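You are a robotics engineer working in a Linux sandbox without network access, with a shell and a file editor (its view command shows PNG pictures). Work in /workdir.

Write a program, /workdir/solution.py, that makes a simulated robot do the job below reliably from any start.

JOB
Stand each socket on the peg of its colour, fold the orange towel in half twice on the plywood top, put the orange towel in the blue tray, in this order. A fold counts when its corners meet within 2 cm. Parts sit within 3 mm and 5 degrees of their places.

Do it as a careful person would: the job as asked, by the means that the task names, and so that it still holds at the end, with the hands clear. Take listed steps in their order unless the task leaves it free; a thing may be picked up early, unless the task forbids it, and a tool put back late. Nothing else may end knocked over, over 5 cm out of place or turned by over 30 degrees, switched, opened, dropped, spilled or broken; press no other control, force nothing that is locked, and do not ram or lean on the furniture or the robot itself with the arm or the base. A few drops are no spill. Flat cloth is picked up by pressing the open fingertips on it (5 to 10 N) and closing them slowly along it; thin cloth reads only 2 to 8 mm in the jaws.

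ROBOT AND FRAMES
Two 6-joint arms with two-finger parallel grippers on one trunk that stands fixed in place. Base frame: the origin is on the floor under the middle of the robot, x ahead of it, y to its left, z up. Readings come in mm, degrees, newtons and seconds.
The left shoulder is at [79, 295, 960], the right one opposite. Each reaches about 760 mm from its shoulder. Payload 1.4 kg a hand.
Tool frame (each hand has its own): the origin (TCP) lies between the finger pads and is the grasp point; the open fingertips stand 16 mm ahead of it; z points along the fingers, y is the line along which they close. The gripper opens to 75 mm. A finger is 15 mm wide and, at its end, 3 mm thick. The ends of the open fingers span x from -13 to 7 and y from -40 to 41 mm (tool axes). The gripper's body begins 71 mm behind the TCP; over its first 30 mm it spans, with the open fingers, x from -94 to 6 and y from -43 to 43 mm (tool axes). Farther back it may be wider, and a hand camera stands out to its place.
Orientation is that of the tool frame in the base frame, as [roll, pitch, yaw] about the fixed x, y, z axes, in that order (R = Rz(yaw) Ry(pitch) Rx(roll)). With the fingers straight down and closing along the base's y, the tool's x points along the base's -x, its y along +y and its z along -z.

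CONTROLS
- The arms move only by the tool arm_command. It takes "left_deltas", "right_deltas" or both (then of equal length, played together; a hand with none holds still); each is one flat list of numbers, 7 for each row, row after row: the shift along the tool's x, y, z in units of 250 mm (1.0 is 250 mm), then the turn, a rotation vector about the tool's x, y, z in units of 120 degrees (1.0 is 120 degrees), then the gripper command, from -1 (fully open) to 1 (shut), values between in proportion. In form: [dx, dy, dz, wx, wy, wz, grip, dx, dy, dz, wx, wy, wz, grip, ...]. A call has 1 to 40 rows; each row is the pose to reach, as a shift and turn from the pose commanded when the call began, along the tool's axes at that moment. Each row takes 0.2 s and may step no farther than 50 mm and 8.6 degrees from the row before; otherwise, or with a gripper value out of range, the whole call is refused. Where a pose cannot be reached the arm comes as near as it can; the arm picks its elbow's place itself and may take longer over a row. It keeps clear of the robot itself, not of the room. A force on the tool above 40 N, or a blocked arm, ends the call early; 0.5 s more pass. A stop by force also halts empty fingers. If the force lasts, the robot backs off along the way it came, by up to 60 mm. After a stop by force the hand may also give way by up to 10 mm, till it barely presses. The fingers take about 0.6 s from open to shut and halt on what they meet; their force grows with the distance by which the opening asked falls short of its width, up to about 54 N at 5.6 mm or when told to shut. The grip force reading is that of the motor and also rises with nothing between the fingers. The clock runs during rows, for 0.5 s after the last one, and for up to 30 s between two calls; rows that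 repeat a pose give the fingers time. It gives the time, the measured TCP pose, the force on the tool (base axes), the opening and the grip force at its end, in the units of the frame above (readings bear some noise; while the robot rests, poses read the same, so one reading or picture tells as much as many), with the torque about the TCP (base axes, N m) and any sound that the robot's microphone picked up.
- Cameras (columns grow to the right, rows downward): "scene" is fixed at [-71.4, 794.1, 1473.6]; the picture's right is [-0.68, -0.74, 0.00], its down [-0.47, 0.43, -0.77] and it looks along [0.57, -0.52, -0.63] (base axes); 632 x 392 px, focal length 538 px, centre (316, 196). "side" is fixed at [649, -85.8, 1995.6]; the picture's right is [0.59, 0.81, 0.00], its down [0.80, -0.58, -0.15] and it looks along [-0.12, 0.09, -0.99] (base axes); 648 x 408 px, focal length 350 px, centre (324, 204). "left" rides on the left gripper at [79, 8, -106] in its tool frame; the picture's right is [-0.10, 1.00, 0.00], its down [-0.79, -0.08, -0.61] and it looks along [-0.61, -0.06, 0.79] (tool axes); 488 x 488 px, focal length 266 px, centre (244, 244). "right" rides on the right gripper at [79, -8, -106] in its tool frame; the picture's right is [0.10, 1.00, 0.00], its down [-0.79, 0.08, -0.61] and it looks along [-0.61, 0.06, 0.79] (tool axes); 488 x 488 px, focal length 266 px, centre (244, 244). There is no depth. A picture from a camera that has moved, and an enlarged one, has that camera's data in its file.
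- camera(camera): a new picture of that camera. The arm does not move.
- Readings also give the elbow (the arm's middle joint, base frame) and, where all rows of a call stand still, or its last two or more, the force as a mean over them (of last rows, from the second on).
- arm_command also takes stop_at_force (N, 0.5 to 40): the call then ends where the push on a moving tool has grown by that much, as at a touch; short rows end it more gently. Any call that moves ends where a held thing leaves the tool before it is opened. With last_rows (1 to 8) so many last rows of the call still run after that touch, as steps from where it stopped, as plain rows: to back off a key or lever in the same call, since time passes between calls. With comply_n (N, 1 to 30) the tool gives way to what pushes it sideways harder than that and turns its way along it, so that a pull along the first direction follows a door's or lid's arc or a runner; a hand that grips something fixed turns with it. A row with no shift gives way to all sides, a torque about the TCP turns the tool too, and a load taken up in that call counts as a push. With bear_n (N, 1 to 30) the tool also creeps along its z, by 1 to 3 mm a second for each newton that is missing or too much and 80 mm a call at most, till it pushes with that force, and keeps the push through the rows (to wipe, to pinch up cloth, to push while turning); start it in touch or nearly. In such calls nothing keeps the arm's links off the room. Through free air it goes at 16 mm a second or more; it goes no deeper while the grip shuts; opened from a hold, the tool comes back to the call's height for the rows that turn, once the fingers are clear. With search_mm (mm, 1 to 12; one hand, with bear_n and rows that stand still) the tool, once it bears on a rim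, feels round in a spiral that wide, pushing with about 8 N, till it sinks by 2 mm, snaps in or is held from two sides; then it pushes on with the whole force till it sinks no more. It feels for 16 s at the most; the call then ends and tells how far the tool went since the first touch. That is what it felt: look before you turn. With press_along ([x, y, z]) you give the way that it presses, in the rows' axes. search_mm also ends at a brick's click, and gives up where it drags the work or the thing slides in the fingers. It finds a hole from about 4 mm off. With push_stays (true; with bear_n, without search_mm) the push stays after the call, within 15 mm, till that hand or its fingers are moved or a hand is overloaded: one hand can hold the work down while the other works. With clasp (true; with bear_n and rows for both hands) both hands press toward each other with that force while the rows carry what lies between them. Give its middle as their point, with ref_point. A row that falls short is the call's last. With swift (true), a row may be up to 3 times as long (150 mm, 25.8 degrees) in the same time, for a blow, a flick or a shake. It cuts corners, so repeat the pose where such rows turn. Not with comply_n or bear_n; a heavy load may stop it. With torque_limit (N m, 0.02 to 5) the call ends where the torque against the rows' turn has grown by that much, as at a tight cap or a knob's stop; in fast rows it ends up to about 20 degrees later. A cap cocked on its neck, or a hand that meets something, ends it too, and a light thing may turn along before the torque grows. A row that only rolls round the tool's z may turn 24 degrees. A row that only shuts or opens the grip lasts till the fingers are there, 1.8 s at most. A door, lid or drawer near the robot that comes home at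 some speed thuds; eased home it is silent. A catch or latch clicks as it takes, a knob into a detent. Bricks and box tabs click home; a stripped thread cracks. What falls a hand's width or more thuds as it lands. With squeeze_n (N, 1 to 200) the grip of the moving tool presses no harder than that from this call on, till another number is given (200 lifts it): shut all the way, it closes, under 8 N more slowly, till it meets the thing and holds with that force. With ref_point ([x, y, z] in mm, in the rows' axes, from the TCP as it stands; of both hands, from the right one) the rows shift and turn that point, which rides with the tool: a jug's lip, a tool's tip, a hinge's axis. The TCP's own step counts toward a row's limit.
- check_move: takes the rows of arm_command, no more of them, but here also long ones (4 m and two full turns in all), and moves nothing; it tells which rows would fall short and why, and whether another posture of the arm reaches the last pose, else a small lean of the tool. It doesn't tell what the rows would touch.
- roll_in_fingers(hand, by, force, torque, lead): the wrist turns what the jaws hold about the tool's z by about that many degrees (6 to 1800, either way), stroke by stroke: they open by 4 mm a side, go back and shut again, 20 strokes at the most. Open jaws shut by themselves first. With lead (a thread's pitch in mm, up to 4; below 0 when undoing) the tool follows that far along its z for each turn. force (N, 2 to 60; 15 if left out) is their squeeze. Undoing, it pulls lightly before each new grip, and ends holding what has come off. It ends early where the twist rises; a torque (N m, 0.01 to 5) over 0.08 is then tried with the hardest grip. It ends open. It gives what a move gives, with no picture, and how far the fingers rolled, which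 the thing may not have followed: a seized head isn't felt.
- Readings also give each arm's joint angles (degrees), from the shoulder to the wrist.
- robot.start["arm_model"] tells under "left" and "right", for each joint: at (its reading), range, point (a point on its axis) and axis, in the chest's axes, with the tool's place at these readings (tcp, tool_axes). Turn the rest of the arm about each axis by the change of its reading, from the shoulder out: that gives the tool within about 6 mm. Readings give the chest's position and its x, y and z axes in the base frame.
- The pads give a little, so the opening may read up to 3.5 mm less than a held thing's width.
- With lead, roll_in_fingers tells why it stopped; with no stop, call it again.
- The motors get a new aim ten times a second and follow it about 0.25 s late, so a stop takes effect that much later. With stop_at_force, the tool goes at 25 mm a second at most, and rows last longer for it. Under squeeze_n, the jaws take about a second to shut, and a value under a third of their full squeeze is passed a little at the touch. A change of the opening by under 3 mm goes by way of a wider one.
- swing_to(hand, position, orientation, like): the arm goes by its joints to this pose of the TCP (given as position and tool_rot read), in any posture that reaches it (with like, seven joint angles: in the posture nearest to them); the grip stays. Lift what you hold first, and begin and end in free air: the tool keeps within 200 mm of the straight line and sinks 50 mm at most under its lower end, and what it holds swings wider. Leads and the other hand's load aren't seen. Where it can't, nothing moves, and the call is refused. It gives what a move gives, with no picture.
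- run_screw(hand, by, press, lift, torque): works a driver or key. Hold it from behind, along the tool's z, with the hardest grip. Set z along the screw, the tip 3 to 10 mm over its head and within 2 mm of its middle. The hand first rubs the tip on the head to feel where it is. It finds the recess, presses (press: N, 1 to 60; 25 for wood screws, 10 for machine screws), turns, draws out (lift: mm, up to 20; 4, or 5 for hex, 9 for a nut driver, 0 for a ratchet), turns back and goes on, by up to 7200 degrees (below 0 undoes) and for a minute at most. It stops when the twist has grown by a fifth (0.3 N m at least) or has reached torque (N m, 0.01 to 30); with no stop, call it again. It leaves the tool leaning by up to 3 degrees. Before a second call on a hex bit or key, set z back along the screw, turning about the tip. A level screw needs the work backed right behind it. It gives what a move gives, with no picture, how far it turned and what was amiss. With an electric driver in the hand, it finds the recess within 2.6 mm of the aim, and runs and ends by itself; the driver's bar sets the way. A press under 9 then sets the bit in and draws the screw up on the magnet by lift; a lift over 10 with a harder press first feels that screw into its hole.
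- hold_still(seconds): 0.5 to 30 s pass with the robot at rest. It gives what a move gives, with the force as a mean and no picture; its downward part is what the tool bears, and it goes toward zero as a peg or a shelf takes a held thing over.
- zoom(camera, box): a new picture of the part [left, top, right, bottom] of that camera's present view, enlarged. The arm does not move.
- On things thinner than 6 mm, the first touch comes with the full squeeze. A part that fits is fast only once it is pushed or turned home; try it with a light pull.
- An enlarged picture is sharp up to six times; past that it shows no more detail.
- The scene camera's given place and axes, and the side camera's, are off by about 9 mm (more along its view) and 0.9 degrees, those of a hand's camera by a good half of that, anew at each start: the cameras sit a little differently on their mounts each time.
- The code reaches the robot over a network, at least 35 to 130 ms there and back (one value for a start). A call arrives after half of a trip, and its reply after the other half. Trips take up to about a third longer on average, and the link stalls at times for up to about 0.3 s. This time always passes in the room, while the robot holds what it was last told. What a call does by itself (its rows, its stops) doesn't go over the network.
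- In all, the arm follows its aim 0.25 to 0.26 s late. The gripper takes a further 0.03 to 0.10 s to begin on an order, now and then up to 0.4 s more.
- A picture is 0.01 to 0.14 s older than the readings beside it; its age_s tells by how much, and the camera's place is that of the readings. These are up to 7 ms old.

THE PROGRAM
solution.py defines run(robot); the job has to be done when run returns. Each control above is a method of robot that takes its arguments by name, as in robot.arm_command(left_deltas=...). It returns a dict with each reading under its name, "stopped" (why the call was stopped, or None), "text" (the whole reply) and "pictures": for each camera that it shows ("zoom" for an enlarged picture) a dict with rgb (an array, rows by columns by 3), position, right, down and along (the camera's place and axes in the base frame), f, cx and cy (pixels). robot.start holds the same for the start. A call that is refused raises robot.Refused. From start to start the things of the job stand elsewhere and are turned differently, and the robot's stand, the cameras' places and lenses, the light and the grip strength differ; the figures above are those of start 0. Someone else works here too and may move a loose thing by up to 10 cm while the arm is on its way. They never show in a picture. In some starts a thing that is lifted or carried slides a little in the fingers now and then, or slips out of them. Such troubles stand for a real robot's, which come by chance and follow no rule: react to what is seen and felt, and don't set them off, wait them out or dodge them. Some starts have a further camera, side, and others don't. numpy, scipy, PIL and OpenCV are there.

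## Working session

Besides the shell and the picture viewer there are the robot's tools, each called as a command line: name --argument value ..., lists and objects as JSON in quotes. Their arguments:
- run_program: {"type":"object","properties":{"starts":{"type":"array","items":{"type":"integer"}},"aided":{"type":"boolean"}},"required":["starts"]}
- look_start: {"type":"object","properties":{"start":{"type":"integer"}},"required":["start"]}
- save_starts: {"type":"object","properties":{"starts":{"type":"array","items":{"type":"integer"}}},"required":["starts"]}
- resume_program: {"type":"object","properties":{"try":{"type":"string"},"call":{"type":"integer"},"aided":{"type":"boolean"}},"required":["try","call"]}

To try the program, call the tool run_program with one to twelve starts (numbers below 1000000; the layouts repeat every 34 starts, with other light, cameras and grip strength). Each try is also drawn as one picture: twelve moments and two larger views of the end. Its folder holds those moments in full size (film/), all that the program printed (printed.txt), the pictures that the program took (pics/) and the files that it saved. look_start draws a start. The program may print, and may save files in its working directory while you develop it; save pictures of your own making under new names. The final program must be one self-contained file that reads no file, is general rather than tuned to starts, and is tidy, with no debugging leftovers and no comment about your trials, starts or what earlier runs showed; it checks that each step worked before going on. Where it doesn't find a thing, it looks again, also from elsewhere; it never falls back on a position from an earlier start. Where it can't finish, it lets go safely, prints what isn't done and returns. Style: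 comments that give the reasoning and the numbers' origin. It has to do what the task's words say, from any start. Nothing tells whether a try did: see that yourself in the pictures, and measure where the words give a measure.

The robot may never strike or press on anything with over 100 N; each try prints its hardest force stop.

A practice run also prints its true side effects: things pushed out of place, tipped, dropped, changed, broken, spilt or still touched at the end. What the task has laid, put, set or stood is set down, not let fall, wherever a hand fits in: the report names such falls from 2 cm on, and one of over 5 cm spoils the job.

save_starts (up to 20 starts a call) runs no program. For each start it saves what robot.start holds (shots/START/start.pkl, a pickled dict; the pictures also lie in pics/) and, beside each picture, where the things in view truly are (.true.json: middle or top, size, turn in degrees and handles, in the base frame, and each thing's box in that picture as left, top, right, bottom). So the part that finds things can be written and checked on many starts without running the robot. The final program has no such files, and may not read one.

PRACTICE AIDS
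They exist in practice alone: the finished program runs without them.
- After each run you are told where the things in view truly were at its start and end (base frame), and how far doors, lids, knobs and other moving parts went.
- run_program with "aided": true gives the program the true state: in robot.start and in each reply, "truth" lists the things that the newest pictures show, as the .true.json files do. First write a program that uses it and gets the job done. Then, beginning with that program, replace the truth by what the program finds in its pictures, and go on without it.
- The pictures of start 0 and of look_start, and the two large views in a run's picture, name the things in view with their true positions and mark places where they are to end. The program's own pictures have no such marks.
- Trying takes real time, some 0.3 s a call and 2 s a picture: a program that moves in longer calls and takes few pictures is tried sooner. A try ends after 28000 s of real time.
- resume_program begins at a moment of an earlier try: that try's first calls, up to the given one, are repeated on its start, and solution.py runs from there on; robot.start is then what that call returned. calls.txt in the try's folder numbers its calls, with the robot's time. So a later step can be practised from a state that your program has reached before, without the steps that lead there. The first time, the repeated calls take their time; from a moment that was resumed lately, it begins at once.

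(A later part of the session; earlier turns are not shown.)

```bash
cd /workdir && ls && wc -l src/*.py solution.py && cat dev/e16.py && cat dev/mk.sh
```

```text
__pycache__
dev
pics
runs
shots
solution.py
src
src_014
src_015
src_017
start0
view
    76 src/a_head.py
   124 src/b_arm.py
   364 src/c_view.py
   125 src/d_towelview.py
   236 src/e_rig.py
   100 src/f_survey.py
    55 src/g_cloth.py
   368 src/h_sockets.py
   267 src/i_towel.py
    35 src/y_main.py
  1851 solution.py
  3601 total
STARTS=list(range(148,160))
_run=run; _srun=Sockets.run
def stage(S,k):
    # practice only: leave one socket in an awkward posture
    rig,arm=S.rig,S.arm; index=[2,0,6,4,1,5,3,6,0,2,5,4][k]; kind=['beside','flip','on','flip'][k%4]; note('STAGE',kind,index)
    for i in range(7):
        if i!=index: S.seat(i,False)
    S.survey(index); foot=S.loose[index]
    for h in sorted(range(-90,91,15),key=abs):
        g=foot+28*Z,hand_axes(h,38)
        if S.has_room(index,*g): S.swing(index,g,foot,Z,-22); break
    for _ in range(3):
        S.survey(index); spot=S.loose[index]
        if S.posture[index]!=FALLEN: break
        foot,axis,score=lying_socket(rig.look_at(arm,spot+12*Z,230,-5,zoom=2),index,spot,45,S.rail)
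        if kind=='flip':
            keep=lying_socket; globals()['lying_socket']=lambda *a:(foot+38*axis,-axis,1)
            try: S.stand_up(index)
            finally: globals()['lying_socket']=keep
        else:
            h=wrap(bearing(axis),180); place=foot+19*axis+9*Z
            to=S.rail.spot(-41-RADIUS[index],PEG_Y[index])+(RADIUS[index]+16)*Z if kind=='beside' else S.rail.spot(-29,PEG_Y[index])+(RADIUS[index]+21)*Z
            S.shift(index,(place,hand_axes(h,5)),(to,hand_axes(88*(1 if k%8<4 else -1),5))); break
    note('STAGED',SPY.tr[COLOURS[index]+' banded socket']); S.loose={}
def srun(S):
    try: K in(2,6) and stage(S,K)
    except Exception:
        import traceback; print(traceback.format_exc())
    try: _srun(S)
    except Exception:
        import traceback; print(traceback.format_exc())
Sockets.run=srun
def run(robot):
    global VAR,K
    s=spy(robot); quiet()
    K=k=([x%34 for x in STARTS]+[layout()]).index(layout())%12
    VAR=dict(bias=9,tilt2=4.1,bad=14*(k%4==3)); print(k,VAR)
    try: _run(s)
    finally: dump()
#!/bin/bash
# usage: mk.sh experiment.py
cd /workdir; cat src/[a-y]_*.py dev/dbg.py dev/$1 > solution.py; python3 -m py_compile solution.py; date
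```

```bash
cd /workdir && cat src/a_head.py src/i_towel.py src/y_main.py
```

```text
"""Stand seven sockets on their pegs, fold a towel in half twice and lay it in a tray.

The arms are soft and their readings are off by degrees, so each arm first calibrates itself
with its hand camera, and every grasp and placement is aimed from a fresh, close picture.
Lengths are in mm and angles in degrees, in the base frame unless a comment says otherwise.
"""
import cv2
import numpy as np
from scipy.spatial.transform import Rotation

# The sizes and colours of the things, as measured in calibrated hand camera pictures.
TABLE = 735.0                           # height of the plywood top
COLOURS = ("orange", "purple", "yellow", "green", "blue", "red", "white")   # in the rail's order
# Hue, its spread and the least saturation of the labels and bands.
HUE = {"orange": (22, 8, .62), "purple": (280, 28, .33), "yellow": (46, 9, .62),
       "green": (125, 40, .3), "blue": (223, 20, .33), "red": (2, 10, .55)}
BAND_TINT = np.array([-54, 65, -86, -151, 112, -4])     # direction of band / steel in log colour
RADIUS = np.array([10.9, 10.9, 11.4, 12.2, 13.6, 15.3, 16.7])               # of each socket
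HEIGHT = 38.0                           # of every socket
BAND = (16.0, 28.3)                     # the coloured band's edges over the socket's foot
RAIL_TOP = TABLE + 12.3
PEG_TOP = RAIL_TOP + 15
# In the rail's frame, which starts at the middle peg: its outline, pegs and square labels.
RAIL_MIDDLE, RAIL_HALF = np.array([-10, -7.5]), np.array([30, 132.5])
PEG_Y = np.array([106.8, 72.6, 37.0, 0.0, -38.4, -78.2, -119.4])
LABEL_FROM_PEG = np.array([-30.5, 8.0])
LABEL_HALF = 6.1
TOWEL_AREA = 370 * 320
TRAY_AREA = 270 * 260
TRAY_RIM = 30                           # height over the table

X, Y, Z = np.eye(3)


class Trouble(Exception):
    """A step cannot be finished."""


def unit(v):
    return v / (np.linalg.norm(v, axis=-1, keepdims=True) + 1e-12)


def length(v):
    return np.linalg.norm(v, axis=-1)


def turn(vector):
    """Rotation matrix of a rotation vector in degrees."""
    return cv2.Rodrigues(np.radians(np.asarray(vector, float)))[0]


def turn_vector(matrix):
    return Rotation.from_matrix(matrix).as_rotvec(degrees=True)


def bearing(v):
    return np.degrees(np.arctan2(v[1], v[0]))


def wrap(angle, period=360):
    return (angle + period / 2) % period - period / 2


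def at_height(point, z):
    return np.array([point[0], point[1], z], float)


def heading_of(axes):
    return wrap(bearing(axes[:, 1]) - 90)


def hand_axes(heading, lean, roll=0):
    """Tool axes: fingers down, leaning forward along `heading`, rolled about themselves."""
    return turn(heading * Z) @ turn((180 - lean) * Y) @ turn(roll * Z)


# ---------------------------------------------------------------- folding the towel

LAYER = 1.0             # mm that a layer of the towel reads in the jaws; a pleat has two


class Towel:
    """Folds the towel away from the robot, then to the left, and draws it into the tray."""

    def __init__(self, rig, middle):
        self.rig, self.middle = rig, middle
        self.sides = self.whole = None  # near, right, far and left side: as last seen, and unfolded

    def outline_of(self, guess, mask_of, z, offsets):
        """Look straight along the table at a thing, and again if it was not in the middle."""
        rig, arm = self.rig, self.rig.right
        arm.grip = grip_for(75)
        for _ in range(3):
            views = [rig.look_at(arm, guess + offset * X, 340 + abs(offset), 0, -bearing(guess - arm.base), above=22)
                     for offset in offsets]
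            outline = footprint(views, mask_of, z)[0]
            if outline is None or length(middle_of(outline) - guess) < 35:
                break
            guess = middle_of(outline)
        return outline

    def survey(self, offsets=(0,)):
        """The towel's corners: near left, near right, far right, far left."""
        outline = self.outline_of(self.middle, cloth_mask, TABLE + 2, offsets)
        if outline is None:
            guess = find_roughly(self.rig, self.rig.right, cloth_mask, TOWEL_AREA / 4, "towel")
            outline = self.outline_of(guess, cloth_mask, TABLE + 2, offsets)
        if outline is None:
            raise Trouble("the towel is out of the hand camera's sight")
        self.middle, corners = middle_of(outline), quadrangle(outline)
        corners = np.roll(corners, -np.argmax(corners @ (Y - X)), 0)
        self.sides = length(corners - np.roll(corners, -1, 0))
        note('towel', self.sides.round())  #D
        return corners

    def confirm(self, shares, slack):
        """Check that the sides have shrunk to these shares of the whole towel's."""
        for offsets in (0,), (40,), (-40,):
            corners = self.survey(offsets)
            if (abs(self.sides - np.tile(shares, 2) * self.whole) < np.tile(slack, 2)).all():
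                return corners
        raise Trouble("the towel's corners do not meet")

    def glide(self, hands, forward, way, step):
        """Move fingertips, {arm: (spot, axes)}, through (mm forward of the spot, mm high)."""
        return self.rig.follow({arm: [tip_pose(arm, at_height(spot + ahead * forward, TABLE + height), axes)
                                      for ahead, height in way] for arm, (spot, axes) in hands.items()}, step)

    def carry(self, hands, forward, way, step):
        """Glide with the cloth. A pleat that settles in the jaws stops a call, so then go on."""
        for _ in range(3):
            stopped = self.glide(hands, forward, way, step)
            if min(arm.width for arm in hands) < LAYER / 2:
                raise Trouble("the towel has slipped from the fingers")
            if not stopped:
                return
            done = min((tip_of(arm) - spot) @ forward for arm, (spot, _) in hands.items())
            way = [point for point in way[:-1] if point[0] > done] + [way[-1]]
        raise Trouble(stopped)

    def release(self, arm, opening):
        self.rig.open_to({arm: opening}, 4)
        self.glide({arm: (tip_of(arm), arm.pose()[1])}, X, [(0, 85)], 15)

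    def fold_over(self, hands, corners, forward, arc, pile):
        """Lay the held edge on the opposite one, which lies `pile` mm thick.

        Each hand aims by the corner under it as its own camera shows it, so its errors
        cancel. The pleat is opened short of the edge, and the rear finger unrolls it.
        """
        across = np.cross(Z, forward)
        seen = {}
        for way in arc, [(-40, 40 + pile)], [(-75, 80)]:
            self.carry(hands, forward, way, 15)
            for arm in set(hands) - set(seen):
                outward = unit(forward + np.sign((corners[arm] - hands[arm][0]) @ across) * across)
                corner = corner_near(self.rig.look(arm), corners[arm], outward, 60)
                note('  far', arm.name, arm.width, None if corner is None else corner - corners[arm])  #D
                if corner is not None:
                    seen[arm] = corner
            if len(seen) == len(hands):
                break
        else:
            raise Trouble("the towel's far corners cannot be made out")
        hands = {arm: (spot + seen[arm] - corners[arm], axes) for arm, (spot, axes) in hands.items()}
        corners.update(seen)
        self.carry(hands, forward, [(-12, 28 + pile), (0, 8 + pile)], 9)
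        note('  laid', *[tip_of(arm) - at_height(h[0], TABLE) for arm, h in hands.items()]); tw('laid')  #D
        self.rig.open_to({arm: 26 for arm in hands}, 2)
        self.glide(hands, forward, [(50, 8 + pile)], 10)
        self.glide(hands, forward, [(55, 40), (30, 100)], 20)
        [self.rig.look(arm) for arm in hands]  #D

    def take_near_edge(self, arm, guess, ahead, axes):
        """Pinch the near edge, one finger on the wood. Gives the corner as this hand's
        camera places it, and the pinch's distance from it along the edge.

        A pleat leaves a crease, so it is made away from the corner where the arms have room.
        """
        outward = arm.side * np.cross(Z, ahead)
        for inset, newtons in (55, 6), (35, 8), (20, 10):
            corner = corner_near(self.rig.look(arm), guess, unit(outward - ahead))
            if corner is not None:
                tip = corner + (42 / 2 - 5) * ahead - inset * outward
                if pinch(self.rig, arm, tip, axes, 42, newtons) > 1.5 * LAYER:
                    return corner, inset
                self.release(arm, 42)
                guess = corner
            self.glide({arm: (guess - 10 * outward, axes)}, ahead, [(10, 110)], 25)
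        raise Trouble(f"the {arm.name} hand gets no hold of the towel")

    def first_fold(self):
        rig = self.rig
        corners = self.survey((70, -70))
        self.whole = self.sides
        ahead = unit(corners[2] + corners[3] - corners[0] - corners[1])

        def facing_in(arm, heading):    # leaning apart, to give the wrists room
            return hand_axes(heading - 90 * arm.side, 10)
        hands, far_corners = {}, {}
        for arm, corner in zip(rig.arms, corners):
            arm.grip = grip_for(42)
            hands[arm] = corner - 25 * arm.side * np.cross(Z, ahead), facing_in(arm, bearing(ahead))
        self.glide(hands, ahead, [(15, 75)], 35)
        # Drawing the towel in smooths it, squares it to the table and brings it within reach.
        far = np.array([max(corners[:, 0].min() + 150, 445), self.middle[1] + 5, TABLE + 1])
        for arm, guess in zip(rig.arms, corners):
            corner, inset = self.take_near_edge(arm, guess, ahead, hands[arm][1])
            far_corners[arm] = far + corner - guess + arm.side * (self.whole[0] / 2 + 1) * Y
            hands[arm] = far_corners[arm] - [42 - 5, (inset - 2) * arm.side, 0], facing_in(arm, 0)
        self.carry({arm: (tip_of(arm), facing_in(arm, bearing(ahead))) for arm in rig.arms}, ahead, [(0, 20)], 10)
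        self.carry(hands, X, [(-179, 135)], 15)
        self.fold_over(hands, far_corners, X, [(-120, 125), (-38, 60)], 0)
        rig.rest(rig.left)
        self.middle = at_height(sum(far_corners.values()) / 2 - self.whole[1] / 4 * X, TABLE)
        gaps('fold1', ((0, 3), (1, 2)))  #D
        return self.confirm((1, .5), (35, 16))

    def lies_at(self, corner, left):
        """Whether there is still cloth on the table just inside this far right corner."""
        view, ahead = self.rig.look(self.rig.right), np.cross(left, Z)
        points = [corner + a * left - b * ahead for a in (15, 25, 35) for b in (10, 18, 26)]
        note('  left behind', view.sample(cloth_mask(view).astype(np.float32), view.project(points)).mean())  #D
        return view.sample(cloth_mask(view).astype(np.float32), view.project(points)).mean() > .5

    def take_right_edge(self, corners):
        """Lift both layers of the right edge. Gives the hand, the far corner and the way left.

        A finger on the cloth would drag the top layer alone. So the hand is tilted until
        it bears on the outer finger, which then pushes both edges up against the inner one.
        """
        rig, arm = self.rig, self.rig.right
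        for inset, drift in (90, 0), (75, 20), (100, 25):       # a drift pushes the edges farther
            left = unit(corners[0] + corners[3] - corners[1] - corners[2])
            ahead = np.cross(left, Z)
            axes, arm.grip = hand_axes(bearing(ahead), 0), grip_for(50)
            self.glide({arm: (corners[2] + 10 * left, axes)}, ahead, [(10 + drift, 85)], 35)
            corner = corner_near(rig.look(arm), corners[2], unit(ahead - left))
            note('  corner', None if corner is None else corner - corners[2])  #D
            if corner is not None:
                tip = corner + (50 / 2 - 6) * left - inset * ahead
                tip = tip + VAR['bad'] * (not drift) * left  #D
                thickness = pinch(rig, arm, tip, turn(VAR['tilt2'] * ahead) @ axes, 50, 7, drift * left)
                hand = {arm: (tip_of(arm), axes)}
                if thickness > 1.5 * LAYER:
                    self.glide(hand, left, [(0, 20), (15, 35)], 10)
                    self.glide(hand, left, [(60, 85)], 15)
                    note('  w', arm.width); tw('lifted')  #D
                    if arm.width > LAYER and not self.lies_at(corner, left):
                        return hand, corner, left
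                # Lay back what was lifted, and stroke the pleat out toward the edge.
                self.glide(hand, left, [(15, 25), (5, 10)], 10)
                rig.open_to({arm: 18}, 2)
                self.glide({arm: (corner - inset * ahead, axes)}, left, [(-10, 8), (-10, 85)], 10)
                gaps('missed', ((0, 3), (1, 2)))  #D
            corners = self.survey()
        raise Trouble("the hand gets no hold of both layers")

    def second_fold(self, corners):
        arm = self.rig.right
        hand, corner, left = self.take_right_edge(corners)
        (spot, axes), ahead = hand[arm], np.cross(left, Z)
        target = {arm: corner + (self.whole[0] - 4) * left}
        hand = {arm: (target[arm] + ((spot - corner) @ ahead + 1) * ahead - (41 - VAR['bias']) * left, axes)}
        self.fold_over(hand, target, left, [(-147, 100), (-62, 65)], 5)
        self.middle = at_height(target[arm] - self.whole[1] / 4 * ahead - self.whole[0] / 4 * left, TABLE)
        gaps('fold2', ((0, 3), (1, 3), (2, 3)))  #D
        self.confirm((.5, .5), (20, 30))

    def find_tray(self, guess):
        """The tray's middle, its axes (x across, y toward the robot's left) and half sizes."""
        outline = self.outline_of(guess, tray_mask, TABLE + TRAY_RIM, (50, -50))
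        if outline is None:
            raise Trouble("the tray is out of the hand camera's sight")
        centre, _, yaw = cv2.minAreaRect(outline[:, :2].astype(np.float32))
        axes = turn(wrap(yaw, 90) * Z)
        note('tray', at_height(centre, TABLE) - ttray()[0], np.ptp(outline @ axes, axis=0), wrap(yaw - ttray()[1], 90))  #D
        return at_height(centre, TABLE), axes, np.ptp(outline @ axes, axis=0)[:2] / 2

    def take_folded_edge(self, corners, tray):
        """Grip all layers at the second fold. Gives the hand's axes relative to the towel."""
        rig, arm = self.rig, self.rig.right
        for attempt in range(4):
            edge, ahead = (corners[1] + corners[2]) / 2, unit(corners[2] - corners[1])
            left = np.cross(Z, ahead)
            if attempt < 2 and outside(tray, edge) > 40:
                body = edge + np.array([a * ahead - b * left for a in (-20, 40, 100) for b in (90, 150)])
                note('room', outside(tray, body).min())  #D
                thickness = scoop(rig, arm, edge, left, 64 if outside(tray, body).min() > 0 else 40)
                hold = hand_axes(0, 0)
            else:
                thickness = pinch(rig, arm, edge + 7 * left, hand_axes(bearing(ahead) + 90, 0), 55, 7)
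                hold = hand_axes(90, 0)
            if thickness > (1.5 if attempt else 2.5) * LAYER:
                return ahead, hold
            self.release(arm, 45)
            corners = self.survey()
        raise Trouble("the hand gets no hold of the folded towel")

    def draw_in(self, corners, tray):
        """Draw the towel over the tray's rim by its folded edge. Lifted clear, it would hang
        and tuck its layers under when set down."""
        arm, (centre, frame, _) = self.rig.right, tray
        ahead, hold = self.take_folded_edge(corners, tray)
        spot, inlet = tip_of(arm), -frame[:, 1]
        gaps('pinched', ((0, 3), (1, 3), (2, 3)))  #D
        # At a far tray, the near side of it spares the hand some of its lean.
        away = at_height(centre + 62 * inlet - arm.base, 0)
        hand = {arm: (centre - np.clip((length(away) - 520) / 5, 0, 25) * unit(away), frame @ hold)}
        try:
            self.carry({arm: (spot, turn(bearing(ahead) * Z) @ hold)}, np.cross(ahead, Z), [(0, 30), (15, 60)], 15)
            self.carry(hand, inlet, [(np.clip((spot - centre) @ inlet + 60, -170, -50), 60), (-40, 60)], 15)
            self.rig.look(arm); gaps('rim', ((0, 3), (1, 3), (2, 3)))  #D
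            self.carry(hand, inlet, [(35, 45), (65, 18)], 12)
            note('  w', arm.width); self.rig.look(arm)  #D
        except Trouble as trouble:      # it can be taken up again where it lies
            print(trouble)
        self.middle = at_height(tip_of(arm) - 70 * inlet, TABLE)
        self.rig.open_to({arm: 40}, 2)
        self.glide({arm: (tip_of(arm), frame @ hold)}, -X, [(0, 40), (25, 100)], 15)

    def to_tray(self):
        rig = self.rig
        rig.rest(rig.right)
        guess = find_roughly(rig, rig.right, tray_mask, TRAY_AREA, "tray")
        for tries_left in 3, 2, 1, 0:
            tray = self.find_tray(guess)
            guess, corners = tray[0], self.survey()
            gaps('end', ((0, 3), (1, 3), (2, 3))); note('inside', outside(tray, corners))  #D
            if outside(tray, corners).max() < 5:        # a raised edge seems to lie farther out
                break
            if not tries_left:
                raise Trouble("the towel does not lie wholly in the tray")
            self.draw_in(corners, tray)
        self.confirm((.5, .5), (20, 30))


def outside(tray, points):
    """How far points lie outside the tray's rim; below zero inside it."""
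    centre, axes, half = tray
    return (abs((points - centre) @ axes)[..., :2] - half).max(-1)


# ---------------------------------------------------------------- the job

def withdraw(rig):
    """Lower any cloth that is still held, let go of it, and take both hands clear."""
    holding = [arm for arm in rig.arms if arm.grip == grip_for(0)]
    if holding:
        rig.follow({arm: [(arm.pose()[0] - max(tip_of(arm)[2] - TABLE - TRAY_RIM, 0) * Z, arm.pose()[1])]
                    for arm in holding}, 10, False)
        rig.open_to({arm: 45 for arm in holding}, 4)
    for arm in rig.arms:
        place, axes = arm.pose()
        rig.follow({arm: [(at_height(place, max(place[2], TABLE + 110)), axes), rig.rest_pose(arm)]})


def run(robot):
    rig = Rig(robot)
    undone = ["the sockets on their pegs", "the first fold", "the second fold", "the towel in the tray"]
    try:
        rig.rest(*rig.arms)
        Sockets(rig, rig.left, get_ready(rig, rig.left)[0]).run()
        undone.pop(0)
        rig.rest(rig.left)
        towel = Towel(rig, get_ready(rig, rig.right)[1])
        corners = towel.first_fold()
        undone.pop(0)
        towel.second_fold(corners)
        undone.pop(0)
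        towel.to_tray()
        print("The job is done.")
    except Exception as trouble:        # whatever it was, the hands still have to let go
        print(f"Stopped: {trouble}. Not done: {', '.join(undone)}.")
    try:
        withdraw(rig)
    except (Trouble, robot.Refused) as trouble:
        print(f"The hands may not be clear: {trouble}.")
```

run_program --starts '[148,149,150,151,152,153,154,155,156,157,158,159]' --aided true

```text
start 148: the program ran to its end; ended at 396 s after 261 calls; force stops 0; side effects: none; picture: runs/021_start148/film.png
truly, at the start (base frame, mm): orange banded socket middle [371.0, 387.0, 754.0], turned 134.0 degrees; purple banded socket middle [487.0, 313.0, 754.0], turned 173.0 degrees; yellow banded socket middle [390.0, 483.0, 754.0], turned 108.0 degrees; green banded socket middle [440.0, 357.0, 754.0], turned -110.0 degrees; blue banded socket middle [425.0, 417.0, 754.0], turned 152.0 degrees; red banded socket middle [396.0, 276.0, 754.0], turned -91.0 degrees; white banded socket middle [395.0, 178.0, 754.0], turned 176.0 degrees; orange towel middle [530.0, -35.0, 736.0], its own corners [[350.0, 129.0, 736.0], [395.0, -238.0, 736.0], [710.0, -200.0, 736.0], [664.0, 167.0, 736.0]], 99% lying open; plywood top top [580.0, -20.0, 735.0], turned -90.0 degrees; blue tray top [628.0, -422.0, 739.0], turned -109.0 degrees
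truly, at the end (base frame, mm): orange banded socket middle [554.0, 429.0, 766.0], turned 134.0 degrees; purple banded socket middle [554.0, 394.0, 766.0], turned -177.0 degrees; yellow banded socket middle [554.0, 359.0, 766.0], turned 85.0 degrees; green banded socket middle [555.0, 322.0, 766.0], turned -115.0 degrees; blue banded socket middle [554.0, 285.0, 766.0], turned 133.0 degrees; red banded socket middle [554.0, 245.0, 766.0], turned -88.0 degrees; white banded socket middle [553.0, 202.0, 766.0], turned -174.0 degrees; orange towel middle [627.0, -420.0, 743.0], its own corners [[738.0, -390.0, 741.0], [740.0, -383.0, 742.0], [740.0, -386.0, 746.0], [738.0, -392.0, 740.0]], 26% lying open; plywood top top [580.0, -20.0, 735.0], turned -90.0 degrees; blue tray top [628.0, -422.0, 739.0], turned -109.0 degrees; blue tray middle [628.0, -422.0, 750.0], turned -109.0 degrees

start 149: the program ran to its end; ended at 406 s after 277 calls; force stops 0; side effects: none; picture: runs/021_start149/film.png
truly, at the start (base frame, mm): orange banded socket middle [316.0, 132.0, 754.0], turned -158.0 degrees; purple banded socket middle [464.0, 455.0, 754.0], turned -102.0 degrees; yellow banded socket middle [396.0, 67.0, 754.0], turned 172.0 degrees; green banded socket middle [347.0, 277.0, 754.0], turned -147.0 degrees; blue banded socket middle [299.0, 283.0, 754.0], turned 110.0 degrees; red banded socket middle [345.0, 206.0, 754.0], turned -124.0 degrees; white banded socket middle [416.0, 125.0, 754.0], turned 115.0 degrees; orange towel middle [480.0, -135.0, 736.0], its own corners [[300.0, 29.0, 736.0], [344.0, -338.0, 736.0], [660.0, -300.0, 736.0], [614.0, 67.0, 736.0]], 99% lying open; plywood top top [530.0, -120.0, 735.0], turned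 -90.0 degrees; blue tray top [463.0, -527.0, 739.0], turned -103.0 degrees; blue tray middle [463.0, -527.0, 750.0], turned -103.0 degrees; socket set leaflet middle [677.0, 285.0, 868.0], turned -90.0 degrees
truly, at the end (base frame, mm): orange banded socket middle [503.0, 329.0, 766.0], turned -119.0 degrees; purple banded socket middle [504.0, 294.0, 766.0], turned -124.0 degrees; yellow banded socket middle [504.0, 259.0, 766.0], turned -159.0 degrees; green banded socket middle [504.0, 223.0, 766.0], turned -152.0 degrees; blue banded socket middle [503.0, 184.0, 766.0], turned 100.0 degrees; red banded socket middle [504.0, 145.0, 766.0], turned -141.0 degrees; white banded socket middle [503.0, 103.0, 766.0], turned 117.0 degrees; orange towel middle [464.0, -522.0, 743.0], its own corners [[556.0, -452.0, 741.0], [559.0, -451.0, 743.0], [559.0, -454.0, 746.0], [557.0, -454.0, 740.0]], 26% lying open; plywood top top [530.0, -120.0, 735.0], turned -90.0 degrees; blue tray top [463.0, -527.0, 739.0], turned -103.0 degrees; blue tray middle [463.0, -527.0, 750.0], turned -103.0 degrees; socket set leaflet middle [677.0, 285.0, 868.0], turned -90.0 degrees

start 150: the program ran to its end; ended at 637 s after 463 calls; force stops 0; side effects: none; picture: runs/021_start150/film.png
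truly, at the start (base frame, mm): orange banded socket middle [444.0, 333.0, 754.0], turned -75.0 degrees; purple banded socket middle [408.0, 106.0, 754.0], turned 89.0 degrees; yellow banded socket middle [469.0, 260.0, 754.0], turned 16.0 degrees; green banded socket middle [478.0, 411.0, 754.0], turned 109.0 degrees; blue banded socket middle [453.0, 165.0, 754.0], turned -161.0 degrees; red banded socket middle [384.0, 347.0, 754.0], turned 74.0 degrees; white banded socket middle [366.0, 176.0, 754.0], turned 76.0 degrees; orange towel middle [530.0, -85.0, 736.0], its own corners [[350.0, 79.0, 736.0], [395.0, -288.0, 736.0], [710.0, -250.0, 736.0], [664.0, 117.0, 736.0]], 99% lying open; plywood top top [580.0, -70.0, 735.0], turned -90.0 degrees; blue tray top [531.0, -452.0, 739.0], turned -84.0 degrees; socket set leaflet middle [734.0, 335.0, 868.0], turned -90.0 degrees
truly, at the end (base frame, mm): orange banded socket middle [554.0, 380.0, 766.0], turned -70.0 degrees; purple banded socket middle [554.0, 345.0, 766.0], turned 124.0 degrees; yellow banded socket middle [555.0, 309.0, 766.0], turned 38.0 degrees; green banded socket middle [554.0, 273.0, 766.0], turned 93.0 degrees; blue banded socket middle [555.0, 234.0, 766.0], turned -150.0 degrees; red banded socket middle [555.0, 194.0, 766.0], turned 55.0 degrees; white banded socket middle [553.0, 152.0, 766.0], turned -153.0 degrees; orange towel middle [529.0, -452.0, 743.0], its own corners [[602.0, -360.0, 742.0], [600.0, -358.0, 742.0], [599.0, -360.0, 746.0], [602.0, -362.0, 740.0]], 26% lying open; plywood top top [580.0, -70.0, 735.0], turned -90.0 degrees; blue tray top [531.0, -452.0, 739.0], turned -84.0 degrees; blue tray middle [531.0, -452.0, 750.0], turned -84.0 degrees

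start 151: the program ran to its end; ended at 503 s after 348 calls; force stops 2, the hardest at 40 N; side effects: none; picture: runs/021_start151/film.png
truly, at the start (base frame, mm): orange banded socket middle [375.0, 99.0, 754.0], turned 15.0 degrees; purple banded socket middle [406.0, 336.0, 754.0], turned 24.0 degrees; yellow banded socket middle [376.0, 149.0, 754.0], turned -79.0 degrees; green banded socket middle [432.0, 279.0, 754.0], turned 164.0 degrees; blue banded socket middle [473.0, 156.0, 754.0], turned -162.0 degrees; red banded socket middle [391.0, 218.0, 754.0], turned 33.0 degrees; white banded socket middle [440.0, 475.0, 754.0], turned -9.0 degrees; orange towel middle [530.0, -85.0, 736.0], its own corners [[350.0, 79.0, 736.0], [395.0, -288.0, 736.0], [710.0, -250.0, 736.0], [664.0, 117.0, 736.0]], 99% lying open; plywood top top [580.0, -70.0, 735.0], turned -90.0 degrees; blue tray top [484.0, -467.0, 739.0], turned -91.0 degrees
truly, at the end (base frame, mm): orange banded socket middle [555.0, 378.0, 766.0], turned 38.0 degrees; purple banded socket middle [553.0, 344.0, 766.0], turned 21.0 degrees; yellow banded socket middle [554.0, 309.0, 766.0], turned -52.0 degrees; green banded socket middle [554.0, 272.0, 766.0], turned 164.0 degrees; blue banded socket middle [554.0, 234.0, 766.0], turned -150.0 degrees; red banded socket middle [554.0, 195.0, 766.0], turned 32.0 degrees; white banded socket middle [554.0, 152.0, 766.0], turned -49.0 degrees; orange towel middle [478.0, -463.0, 743.0], its own corners [[556.0, -389.0, 742.0], [539.0, -355.0, 740.0], [560.0, -373.0, 748.0], [552.0, -379.0, 740.0]], 27% lying open; plywood top top [580.0, -70.0, 735.0], turned -90.0 degrees; blue tray top [484.0, -467.0, 739.0],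 turned -91.0 degrees; blue tray middle [484.0, -467.0, 750.0], turned -91.0 degrees

start 152: the program ran to its end; ended at 569 s after 375 calls; force stops 0; side effects: none; picture: runs/021_start152/film.png
truly, at the start (base frame, mm): orange banded socket middle [403.0, 542.0, 754.0], turned 162.0 degrees; purple banded socket middle [349.0, 279.0, 754.0], turned -16.0 degrees; yellow banded socket middle [431.0, 261.0, 754.0], turned -140.0 degrees; green banded socket middle [397.0, 182.0, 754.0], turned -163.0 degrees; blue banded socket middle [371.0, 365.0, 754.0], turned -144.0 degrees; red banded socket middle [426.0, 435.0, 754.0], turned -36.0 degrees; white banded socket middle [471.0, 511.0, 754.0], turned -59.0 degrees; orange towel middle [480.0, -35.0, 736.0], its own corners [[300.0, 129.0, 736.0], [345.0, -238.0, 736.0], [660.0, -200.0, 736.0], [614.0, 167.0, 736.0]], 99% lying open; plywood top top [530.0, -20.0, 735.0], turned -90.0 degrees; blue tray top [516.0, -402.0, 739.0], turned -79.0 degrees; socket set leaflet middle [653.0, 383.0, 868.0], turned -91.0 degrees
truly, at the end (base frame, mm): orange banded socket middle [504.0, 429.0, 766.0], turned 143.0 degrees; purple banded socket middle [505.0, 394.0, 766.0], turned 2.0 degrees; yellow banded socket middle [504.0, 359.0, 766.0], turned -126.0 degrees; green banded socket middle [504.0, 322.0, 766.0], turned -141.0 degrees; blue banded socket middle [504.0, 283.0, 766.0], turned -145.0 degrees; red banded socket middle [504.0, 243.0, 766.0], turned -64.0 degrees; white banded socket middle [504.0, 202.0, 766.0], turned -97.0 degrees; orange towel middle [512.0, -408.0, 743.0], its own corners [[574.0, -311.0, 742.0], [577.0, -307.0, 743.0], [577.0, -310.0,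 745.0], [572.0, -313.0, 740.0]], 27% lying open; plywood top top [530.0, -20.0, 735.0], turned -90.0 degrees; blue tray top [516.0, -402.0, 739.0], turned -79.0 degrees; blue tray middle [516.0, -402.0, 750.0], turned -79.0 degrees; socket set leaflet middle [653.0, 383.0, 868.0], turned -91.0 degrees

start 153: the program ran to its end; ended at 395 s after 259 calls; force stops 0; side effects: none; picture: runs/021_start153/film.png
truly, at the start (base frame, mm): orange banded socket middle [473.0, 525.0, 754.0], turned -108.0 degrees; purple banded socket middle [368.0, 272.0, 754.0], turned 28.0 degrees; yellow banded socket middle [446.0, 249.0, 754.0], turned 142.0 degrees; green banded socket middle [361.0, 319.0, 754.0], turned 26.0 degrees; blue banded socket middle [385.0, 456.0, 754.0], turned 117.0 degrees; red banded socket middle [515.0, 585.0, 754.0], turned 56.0 degrees; white banded socket middle [426.0, 384.0, 754.0], turned 0.0 degrees; orange towel middle [530.0, 15.0, 736.0], its own corners [[350.0, 179.0, 736.0], [395.0, -188.0, 736.0], [710.0, -150.0, 736.0], [664.0, 217.0, 736.0]], 99% lying open; plywood top top [580.0, 30.0, 735.0], turned -90.0 degrees; blue tray top [595.0, -376.0, 739.0], turned -99.0 degrees; socket set leaflet middle [734.0, 435.0, 868.0], turned -90.0 degrees
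truly, at the end (base frame, mm): orange banded socket middle [553.0, 479.0, 766.0], turned -118.0 degrees; purple banded socket middle [555.0, 444.0, 766.0], turned 50.0 degrees; yellow banded socket middle [554.0, 408.0, 766.0], turned 163.0 degrees; green banded socket middle [553.0, 372.0, 766.0], turned 31.0 degrees; blue banded socket middle [554.0, 334.0, 766.0], turned 96.0 degrees; red banded socket middle [554.0, 295.0, 766.0], turned 23.0 degrees; white banded socket middle [555.0, 252.0, 766.0], turned -18.0 degrees; orange towel middle [592.0, -383.0, 743.0], its own corners [[688.0, -317.0, 742.0], [688.0, -314.0, 742.0], [687.0, -317.0, 746.0], [692.0, -323.0, 740.0]], 26% lying open; plywood top top [580.0, 30.0, 735.0], turned -90.0 degrees; blue tray top [595.0, -376.0, 739.0], turned -99.0 degrees; blue tray middle [595.0, -376.0, 750.0], turned -99.0 degrees

start 154: the program ran to its end; ended at 513 s after 333 calls; force stops 0; side effects: none; picture: runs/021_start154/film.png
truly, at the start (base frame, mm): orange banded socket middle [429.0, 282.0, 754.0], turned 116.0 degrees; purple banded socket middle [360.0, 333.0, 754.0], turned 176.0 degrees; yellow banded socket middle [304.0, 321.0, 754.0], turned -100.0 degrees; green banded socket middle [302.0, 479.0, 754.0], turned -143.0 degrees; blue banded socket middle [356.0, 289.0, 754.0], turned -77.0 degrees; red banded socket middle [378.0, 431.0, 754.0], turned -2.0 degrees; white banded socket middle [375.0, 487.0, 754.0], turned -21.0 degrees; orange towel middle [480.0, 15.0, 736.0], its own corners [[300.0, 179.0, 736.0], [345.0, -188.0, 736.0], [660.0, -150.0, 736.0], [614.0, 217.0, 736.0]], 99% lying open; plywood top top [530.0, 30.0, 735.0], turned -90.0 degrees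; blue tray top [587.0, -355.0, 739.0], turned -70.0 degrees; socket set leaflet middle [684.0, 435.0, 868.0], turned -90.0 degrees
truly, at the end (base frame, mm): orange banded socket middle [504.0, 480.0, 766.0], turned 141.0 degrees; purple banded socket middle [504.0, 446.0, 766.0], turned 168.0 degrees; yellow banded socket middle [503.0, 409.0, 766.0], turned -111.0 degrees; green banded socket middle [504.0, 372.0, 766.0], turned 134.0 degrees; blue banded socket middle [505.0, 333.0, 766.0], turned -76.0 degrees; red banded socket middle [504.0, 295.0, 766.0], turned -21.0 degrees; white banded socket middle [504.0, 252.0, 766.0], turned -57.0 degrees; orange towel middle [582.0, -366.0, 743.0], its own corners [[636.0, -265.0, 741.0], [636.0, -259.0, 742.0], [636.0, -261.0, 744.0], [638.0, -266.0, 740.0]], 26% lying open; plywood top top [530.0, 30.0, 735.0], turned -90.0 degrees; blue tray top [587.0, -355.0, 739.0], turned -70.0 degrees; blue tray middle [587.0, -355.0, 750.0], turned -70.0 degrees; socket set leaflet middle [684.0, 435.0, 868.0], turned -90.0 degrees

start 155: the program ran to its end; ended at 443 s after 296 calls; force stops 0; side effects: none; picture: runs/021_start155/film.png
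truly, at the start (base frame, mm): orange banded socket middle [301.0, 406.0, 754.0], turned 25.0 degrees; purple banded socket middle [318.0, 279.0, 754.0], turned 147.0 degrees; yellow banded socket middle [340.0, 511.0, 754.0], turned -141.0 degrees; green banded socket middle [345.0, 337.0, 754.0], turned -17.0 degrees; blue banded socket middle [282.0, 189.0, 754.0], turned -131.0 degrees; red banded socket middle [276.0, 352.0, 754.0], turned 159.0 degrees; white banded socket middle [368.0, 222.0, 754.0], turned 152.0 degrees; orange towel middle [430.0, -35.0, 736.0], its own corners [[250.0, 129.0, 736.0], [295.0, -238.0, 736.0], [610.0, -200.0, 736.0], [564.0, 167.0, 736.0]], 99% lying open; plywood top top [480.0, -20.0, 735.0], turned -90.0 degrees; blue tray top [478.0, -423.0, 739.0], turned -86.0 degrees; socket set leaflet middle [621.0, 391.0, 868.0], turned -92.0 degrees
truly, at the end (base frame, mm): orange banded socket middle [454.0, 429.0, 766.0], turned -1.0 degrees; purple banded socket middle [454.0, 395.0, 766.0], turned 165.0 degrees; yellow banded socket middle [453.0, 360.0, 766.0], turned -170.0 degrees; green banded socket middle [455.0, 322.0, 766.0], turned -21.0 degrees; blue banded socket middle [454.0, 284.0, 766.0], turned -111.0 degrees; red banded socket middle [454.0, 245.0, 766.0], turned 118.0 degrees; white banded socket middle [453.0, 202.0, 766.0], turned 153.0 degrees; orange towel middle [477.0, -431.0, 743.0], its own corners [[550.0, -338.0, 742.0], [545.0, -336.0, 742.0], [546.0, -340.0, 752.0], [550.0, -339.0, 740.0]], 26% lying open; plywood top top [480.0, -20.0, 735.0], turned -90.0 degrees; blue tray top [478.0, -423.0, 739.0], turned -86.0 degrees; blue tray middle [478.0, -423.0, 750.0], turned -86.0 degrees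; socket set leaflet middle [621.0, 391.0, 868.0], turned -92.0 degrees

start 156: the program ran to its end; ended at 409 s after 289 calls; force stops 0; side effects: none; picture: runs/021_start156/film.png
truly, at the start (base frame, mm): orange banded socket middle [276.0, 151.0, 754.0], turned -7.0 degrees; purple banded socket middle [359.0, 266.0, 754.0], turned 20.0 degrees; yellow banded socket middle [256.0, 216.0, 754.0], turned -163.0 degrees; green banded socket middle [484.0, 496.0, 754.0], turned -32.0 degrees; blue banded socket middle [330.0, 210.0, 754.0], turned -117.0 degrees; red banded socket middle [339.0, 362.0, 754.0], turned 150.0 degrees; white banded socket middle [276.0, 372.0, 754.0], turned 169.0 degrees; orange towel middle [430.0, -35.0, 736.0], its own corners [[250.0, 129.0, 736.0], [295.0, -238.0, 736.0], [610.0, -200.0, 736.0], [564.0, 167.0, 736.0]], 99% lying open; plywood top top [480.0, -20.0, 735.0], turned -90.0 degrees; blue tray top [484.0, -432.0, 739.0], turned -82.0 degrees; socket set leaflet middle [634.0, 385.0, 868.0], turned -90.0 degrees
truly, at the end (base frame, mm): orange banded socket middle [454.0, 429.0, 766.0], turned 46.0 degrees; purple banded socket middle [455.0, 394.0, 766.0], turned 41.0 degrees; yellow banded socket middle [454.0, 359.0, 766.0], turned -128.0 degrees; green banded socket middle [454.0, 322.0, 766.0], turned -54.0 degrees; blue banded socket middle [454.0, 285.0, 766.0], turned -96.0 degrees; red banded socket middle [454.0, 245.0, 766.0], turned 132.0 degrees; white banded socket middle [454.0, 202.0, 766.0], turned 116.0 degrees; orange towel middle [482.0, -438.0, 743.0], its own corners [[539.0, -338.0, 741.0], [535.0, -331.0, 742.0], [535.0, -334.0, 745.0], [541.0, -339.0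, 740.0]], 27% lying open; plywood top top [480.0, -20.0, 735.0], turned -90.0 degrees; blue tray top [484.0, -432.0, 739.0], turned -82.0 degrees; blue tray middle [484.0, -432.0, 750.0], turned -82.0 degrees; socket set leaflet middle [634.0, 385.0, 868.0], turned -90.0 degrees

start 157: the program ran to its end; ended at 403 s after 262 calls; force stops 0; side effects: none; picture: runs/021_start157/film.png
truly, at the start (base frame, mm): orange banded socket middle [457.0, 336.0, 754.0], turned -82.0 degrees; purple banded socket middle [360.0, 496.0, 754.0], turned 116.0 degrees; yellow banded socket middle [373.0, 261.0, 754.0], turned -10.0 degrees; green banded socket middle [429.0, 522.0, 754.0], turned 173.0 degrees; blue banded socket middle [376.0, 372.0, 754.0], turned 98.0 degrees; red banded socket middle [371.0, 314.0, 754.0], turned 92.0 degrees; white banded socket middle [534.0, 548.0, 754.0], turned 128.0 degrees; orange towel middle [530.0, 15.0, 736.0], its own corners [[350.0, 179.0, 736.0], [395.0, -188.0, 736.0], [710.0, -150.0, 736.0], [664.0, 218.0, 736.0]], 99% lying open; plywood top top [580.0, 30.0, 735.0], turned -90.0 degrees; blue tray top [579.0, -393.0, 739.0], turned -95.0 degrees
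truly, at the end (base frame, mm): orange banded socket middle [554.0, 480.0, 766.0], turned -65.0 degrees; purple banded socket middle [555.0, 445.0, 766.0], turned 98.0 degrees; yellow banded socket middle [553.0, 409.0, 766.0], turned 9.0 degrees; green banded socket middle [555.0, 372.0, 766.0], turned 151.0 degrees; blue banded socket middle [554.0, 335.0, 766.0], turned 87.0 degrees; red banded socket middle [554.0, 295.0, 766.0], turned 88.0 degrees; white banded socket middle [554.0, 252.0, 766.0], turned 95.0 degrees; orange towel middle [571.0, -403.0, 743.0], its own corners [[661.0, -330.0, 741.0], [661.0, -325.0, 742.0], [660.0, -326.0, 746.0], [661.0, -332.0, 740.0]], 26% lying open; plywood top top [580.0, 30.0, 735.0], turned -90.0 degrees; blue tray top [579.0, -393.0, 739.0], turned -95.0 degrees; blue tray middle [579.0, -393.0, 750.0], turned -95.0 degrees

start 158: the program ran to its end; ended at 393 s after 258 calls; force stops 0; side effects: none; picture: runs/021_start158/film.png
truly, at the start (base frame, mm): orange banded socket middle [360.0, 418.0, 754.0], turned -12.0 degrees; purple banded socket middle [284.0, 426.0, 754.0], turned -123.0 degrees; yellow banded socket middle [320.0, 167.0, 754.0], turned -56.0 degrees; green banded socket middle [367.0, 337.0, 754.0], turned 7.0 degrees; blue banded socket middle [351.0, 284.0, 754.0], turned -12.0 degrees; red banded socket middle [380.0, 140.0, 754.0], turned 143.0 degrees; white banded socket middle [397.0, 505.0, 754.0], turned -53.0 degrees; orange towel middle [480.0, -85.0, 736.0], its own corners [[300.0, 79.0, 736.0], [345.0, -288.0, 736.0], [660.0, -250.0, 736.0], [614.0, 117.0, 736.0]], 99% lying open; plywood top top [530.0, -70.0, 735.0], turned -90.0 degrees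; blue tray top [445.0, -459.0, 739.0], turned -101.0 degrees; socket set leaflet middle [666.0, 337.0, 868.0], turned -92.0 degrees
truly, at the end (base frame, mm): orange banded socket middle [503.0, 379.0, 766.0], turned -23.0 degrees; purple banded socket middle [504.0, 345.0, 766.0], turned -167.0 degrees; yellow banded socket middle [503.0, 309.0, 766.0], turned -28.0 degrees; green banded socket middle [505.0, 272.0, 766.0], turned -4.0 degrees; blue banded socket middle [504.0, 235.0, 766.0], turned -15.0 degrees; red banded socket middle [504.0, 195.0, 766.0], turned 165.0 degrees; white banded socket middle [503.0, 152.0, 766.0], turned -102.0 degrees; orange towel middle [444.0, -465.0, 743.0], its own corners [[535.0, -388.0, 742.0], [524.0, -377.0, 743.0], [521.0, -395.0, 746.0], [535.0, -389.0, 740.0]], 26% lying open; plywood top top [530.0, -70.0, 735.0], turned -90.0 degrees; blue tray top [445.0, -459.0, 739.0], turned -101.0 degrees; blue tray middle [445.0, -459.0, 750.0], turned -101.0 degrees; socket set leaflet middle [666.0, 337.0, 868.0], turned -92.0 degrees

start 159: the program ran to its end; ended at 451 s after 281 calls; force stops 0; side effects: none; picture: runs/021_start159/film.png
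truly, at the start (base frame, mm): orange banded socket middle [321.0, 343.0, 754.0], turned 9.0 degrees; purple banded socket middle [307.0, 287.0, 754.0], turned 124.0 degrees; yellow banded socket middle [396.0, 384.0, 754.0], turned -16.0 degrees; green banded socket middle [351.0, 423.0, 754.0], turned 169.0 degrees; blue banded socket middle [328.0, 227.0, 754.0], turned 157.0 degrees; red banded socket middle [385.0, 302.0, 754.0], turned 92.0 degrees; white banded socket middle [485.0, 611.0, 754.0], turned 161.0 degrees; orange towel middle [480.0, 15.0, 736.0], its own corners [[300.0, 179.0, 736.0], [345.0, -188.0, 736.0], [660.0, -150.0, 736.0], [614.0, 217.0, 736.0]], 99% lying open; plywood top top [530.0, 30.0, 735.0], turned -90.0 degrees; blue tray top [512.0, -394.0, 739.0], turned -85.0 degrees; socket set leaflet middle [667.0, 441.0, 868.0], turned -91.0 degrees
truly, at the end (base frame, mm): orange banded socket middle [504.0, 480.0, 766.0], turned 23.0 degrees; purple banded socket middle [505.0, 444.0, 766.0], turned 125.0 degrees; yellow banded socket middle [505.0, 409.0, 766.0], turned -18.0 degrees; green banded socket middle [504.0, 372.0, 766.0], turned 155.0 degrees; blue banded socket middle [504.0, 333.0, 766.0], turned 177.0 degrees; red banded socket middle [504.0, 295.0, 766.0], turned 96.0 degrees; white banded socket middle [504.0, 252.0, 766.0], turned 118.0 degrees; orange towel middle [508.0, -392.0, 743.0], its own corners [[580.0, -299.0, 741.0], [578.0, -296.0, 742.0], [577.0, -297.0, 747.0], [581.0, -301.0, 740.0]], 26% lying open; plywood top top [530.0, 30.0, 735.0], turned -90.0 degrees; blue tray top [512.0, -394.0, 739.0], turned -85.0 degrees; blue tray middle [512.0, -394.0, 750.0], turned -85.0 degrees; socket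 set leaflet middle [667.0, 441.0, 868.0], turned -91.0 degrees
```

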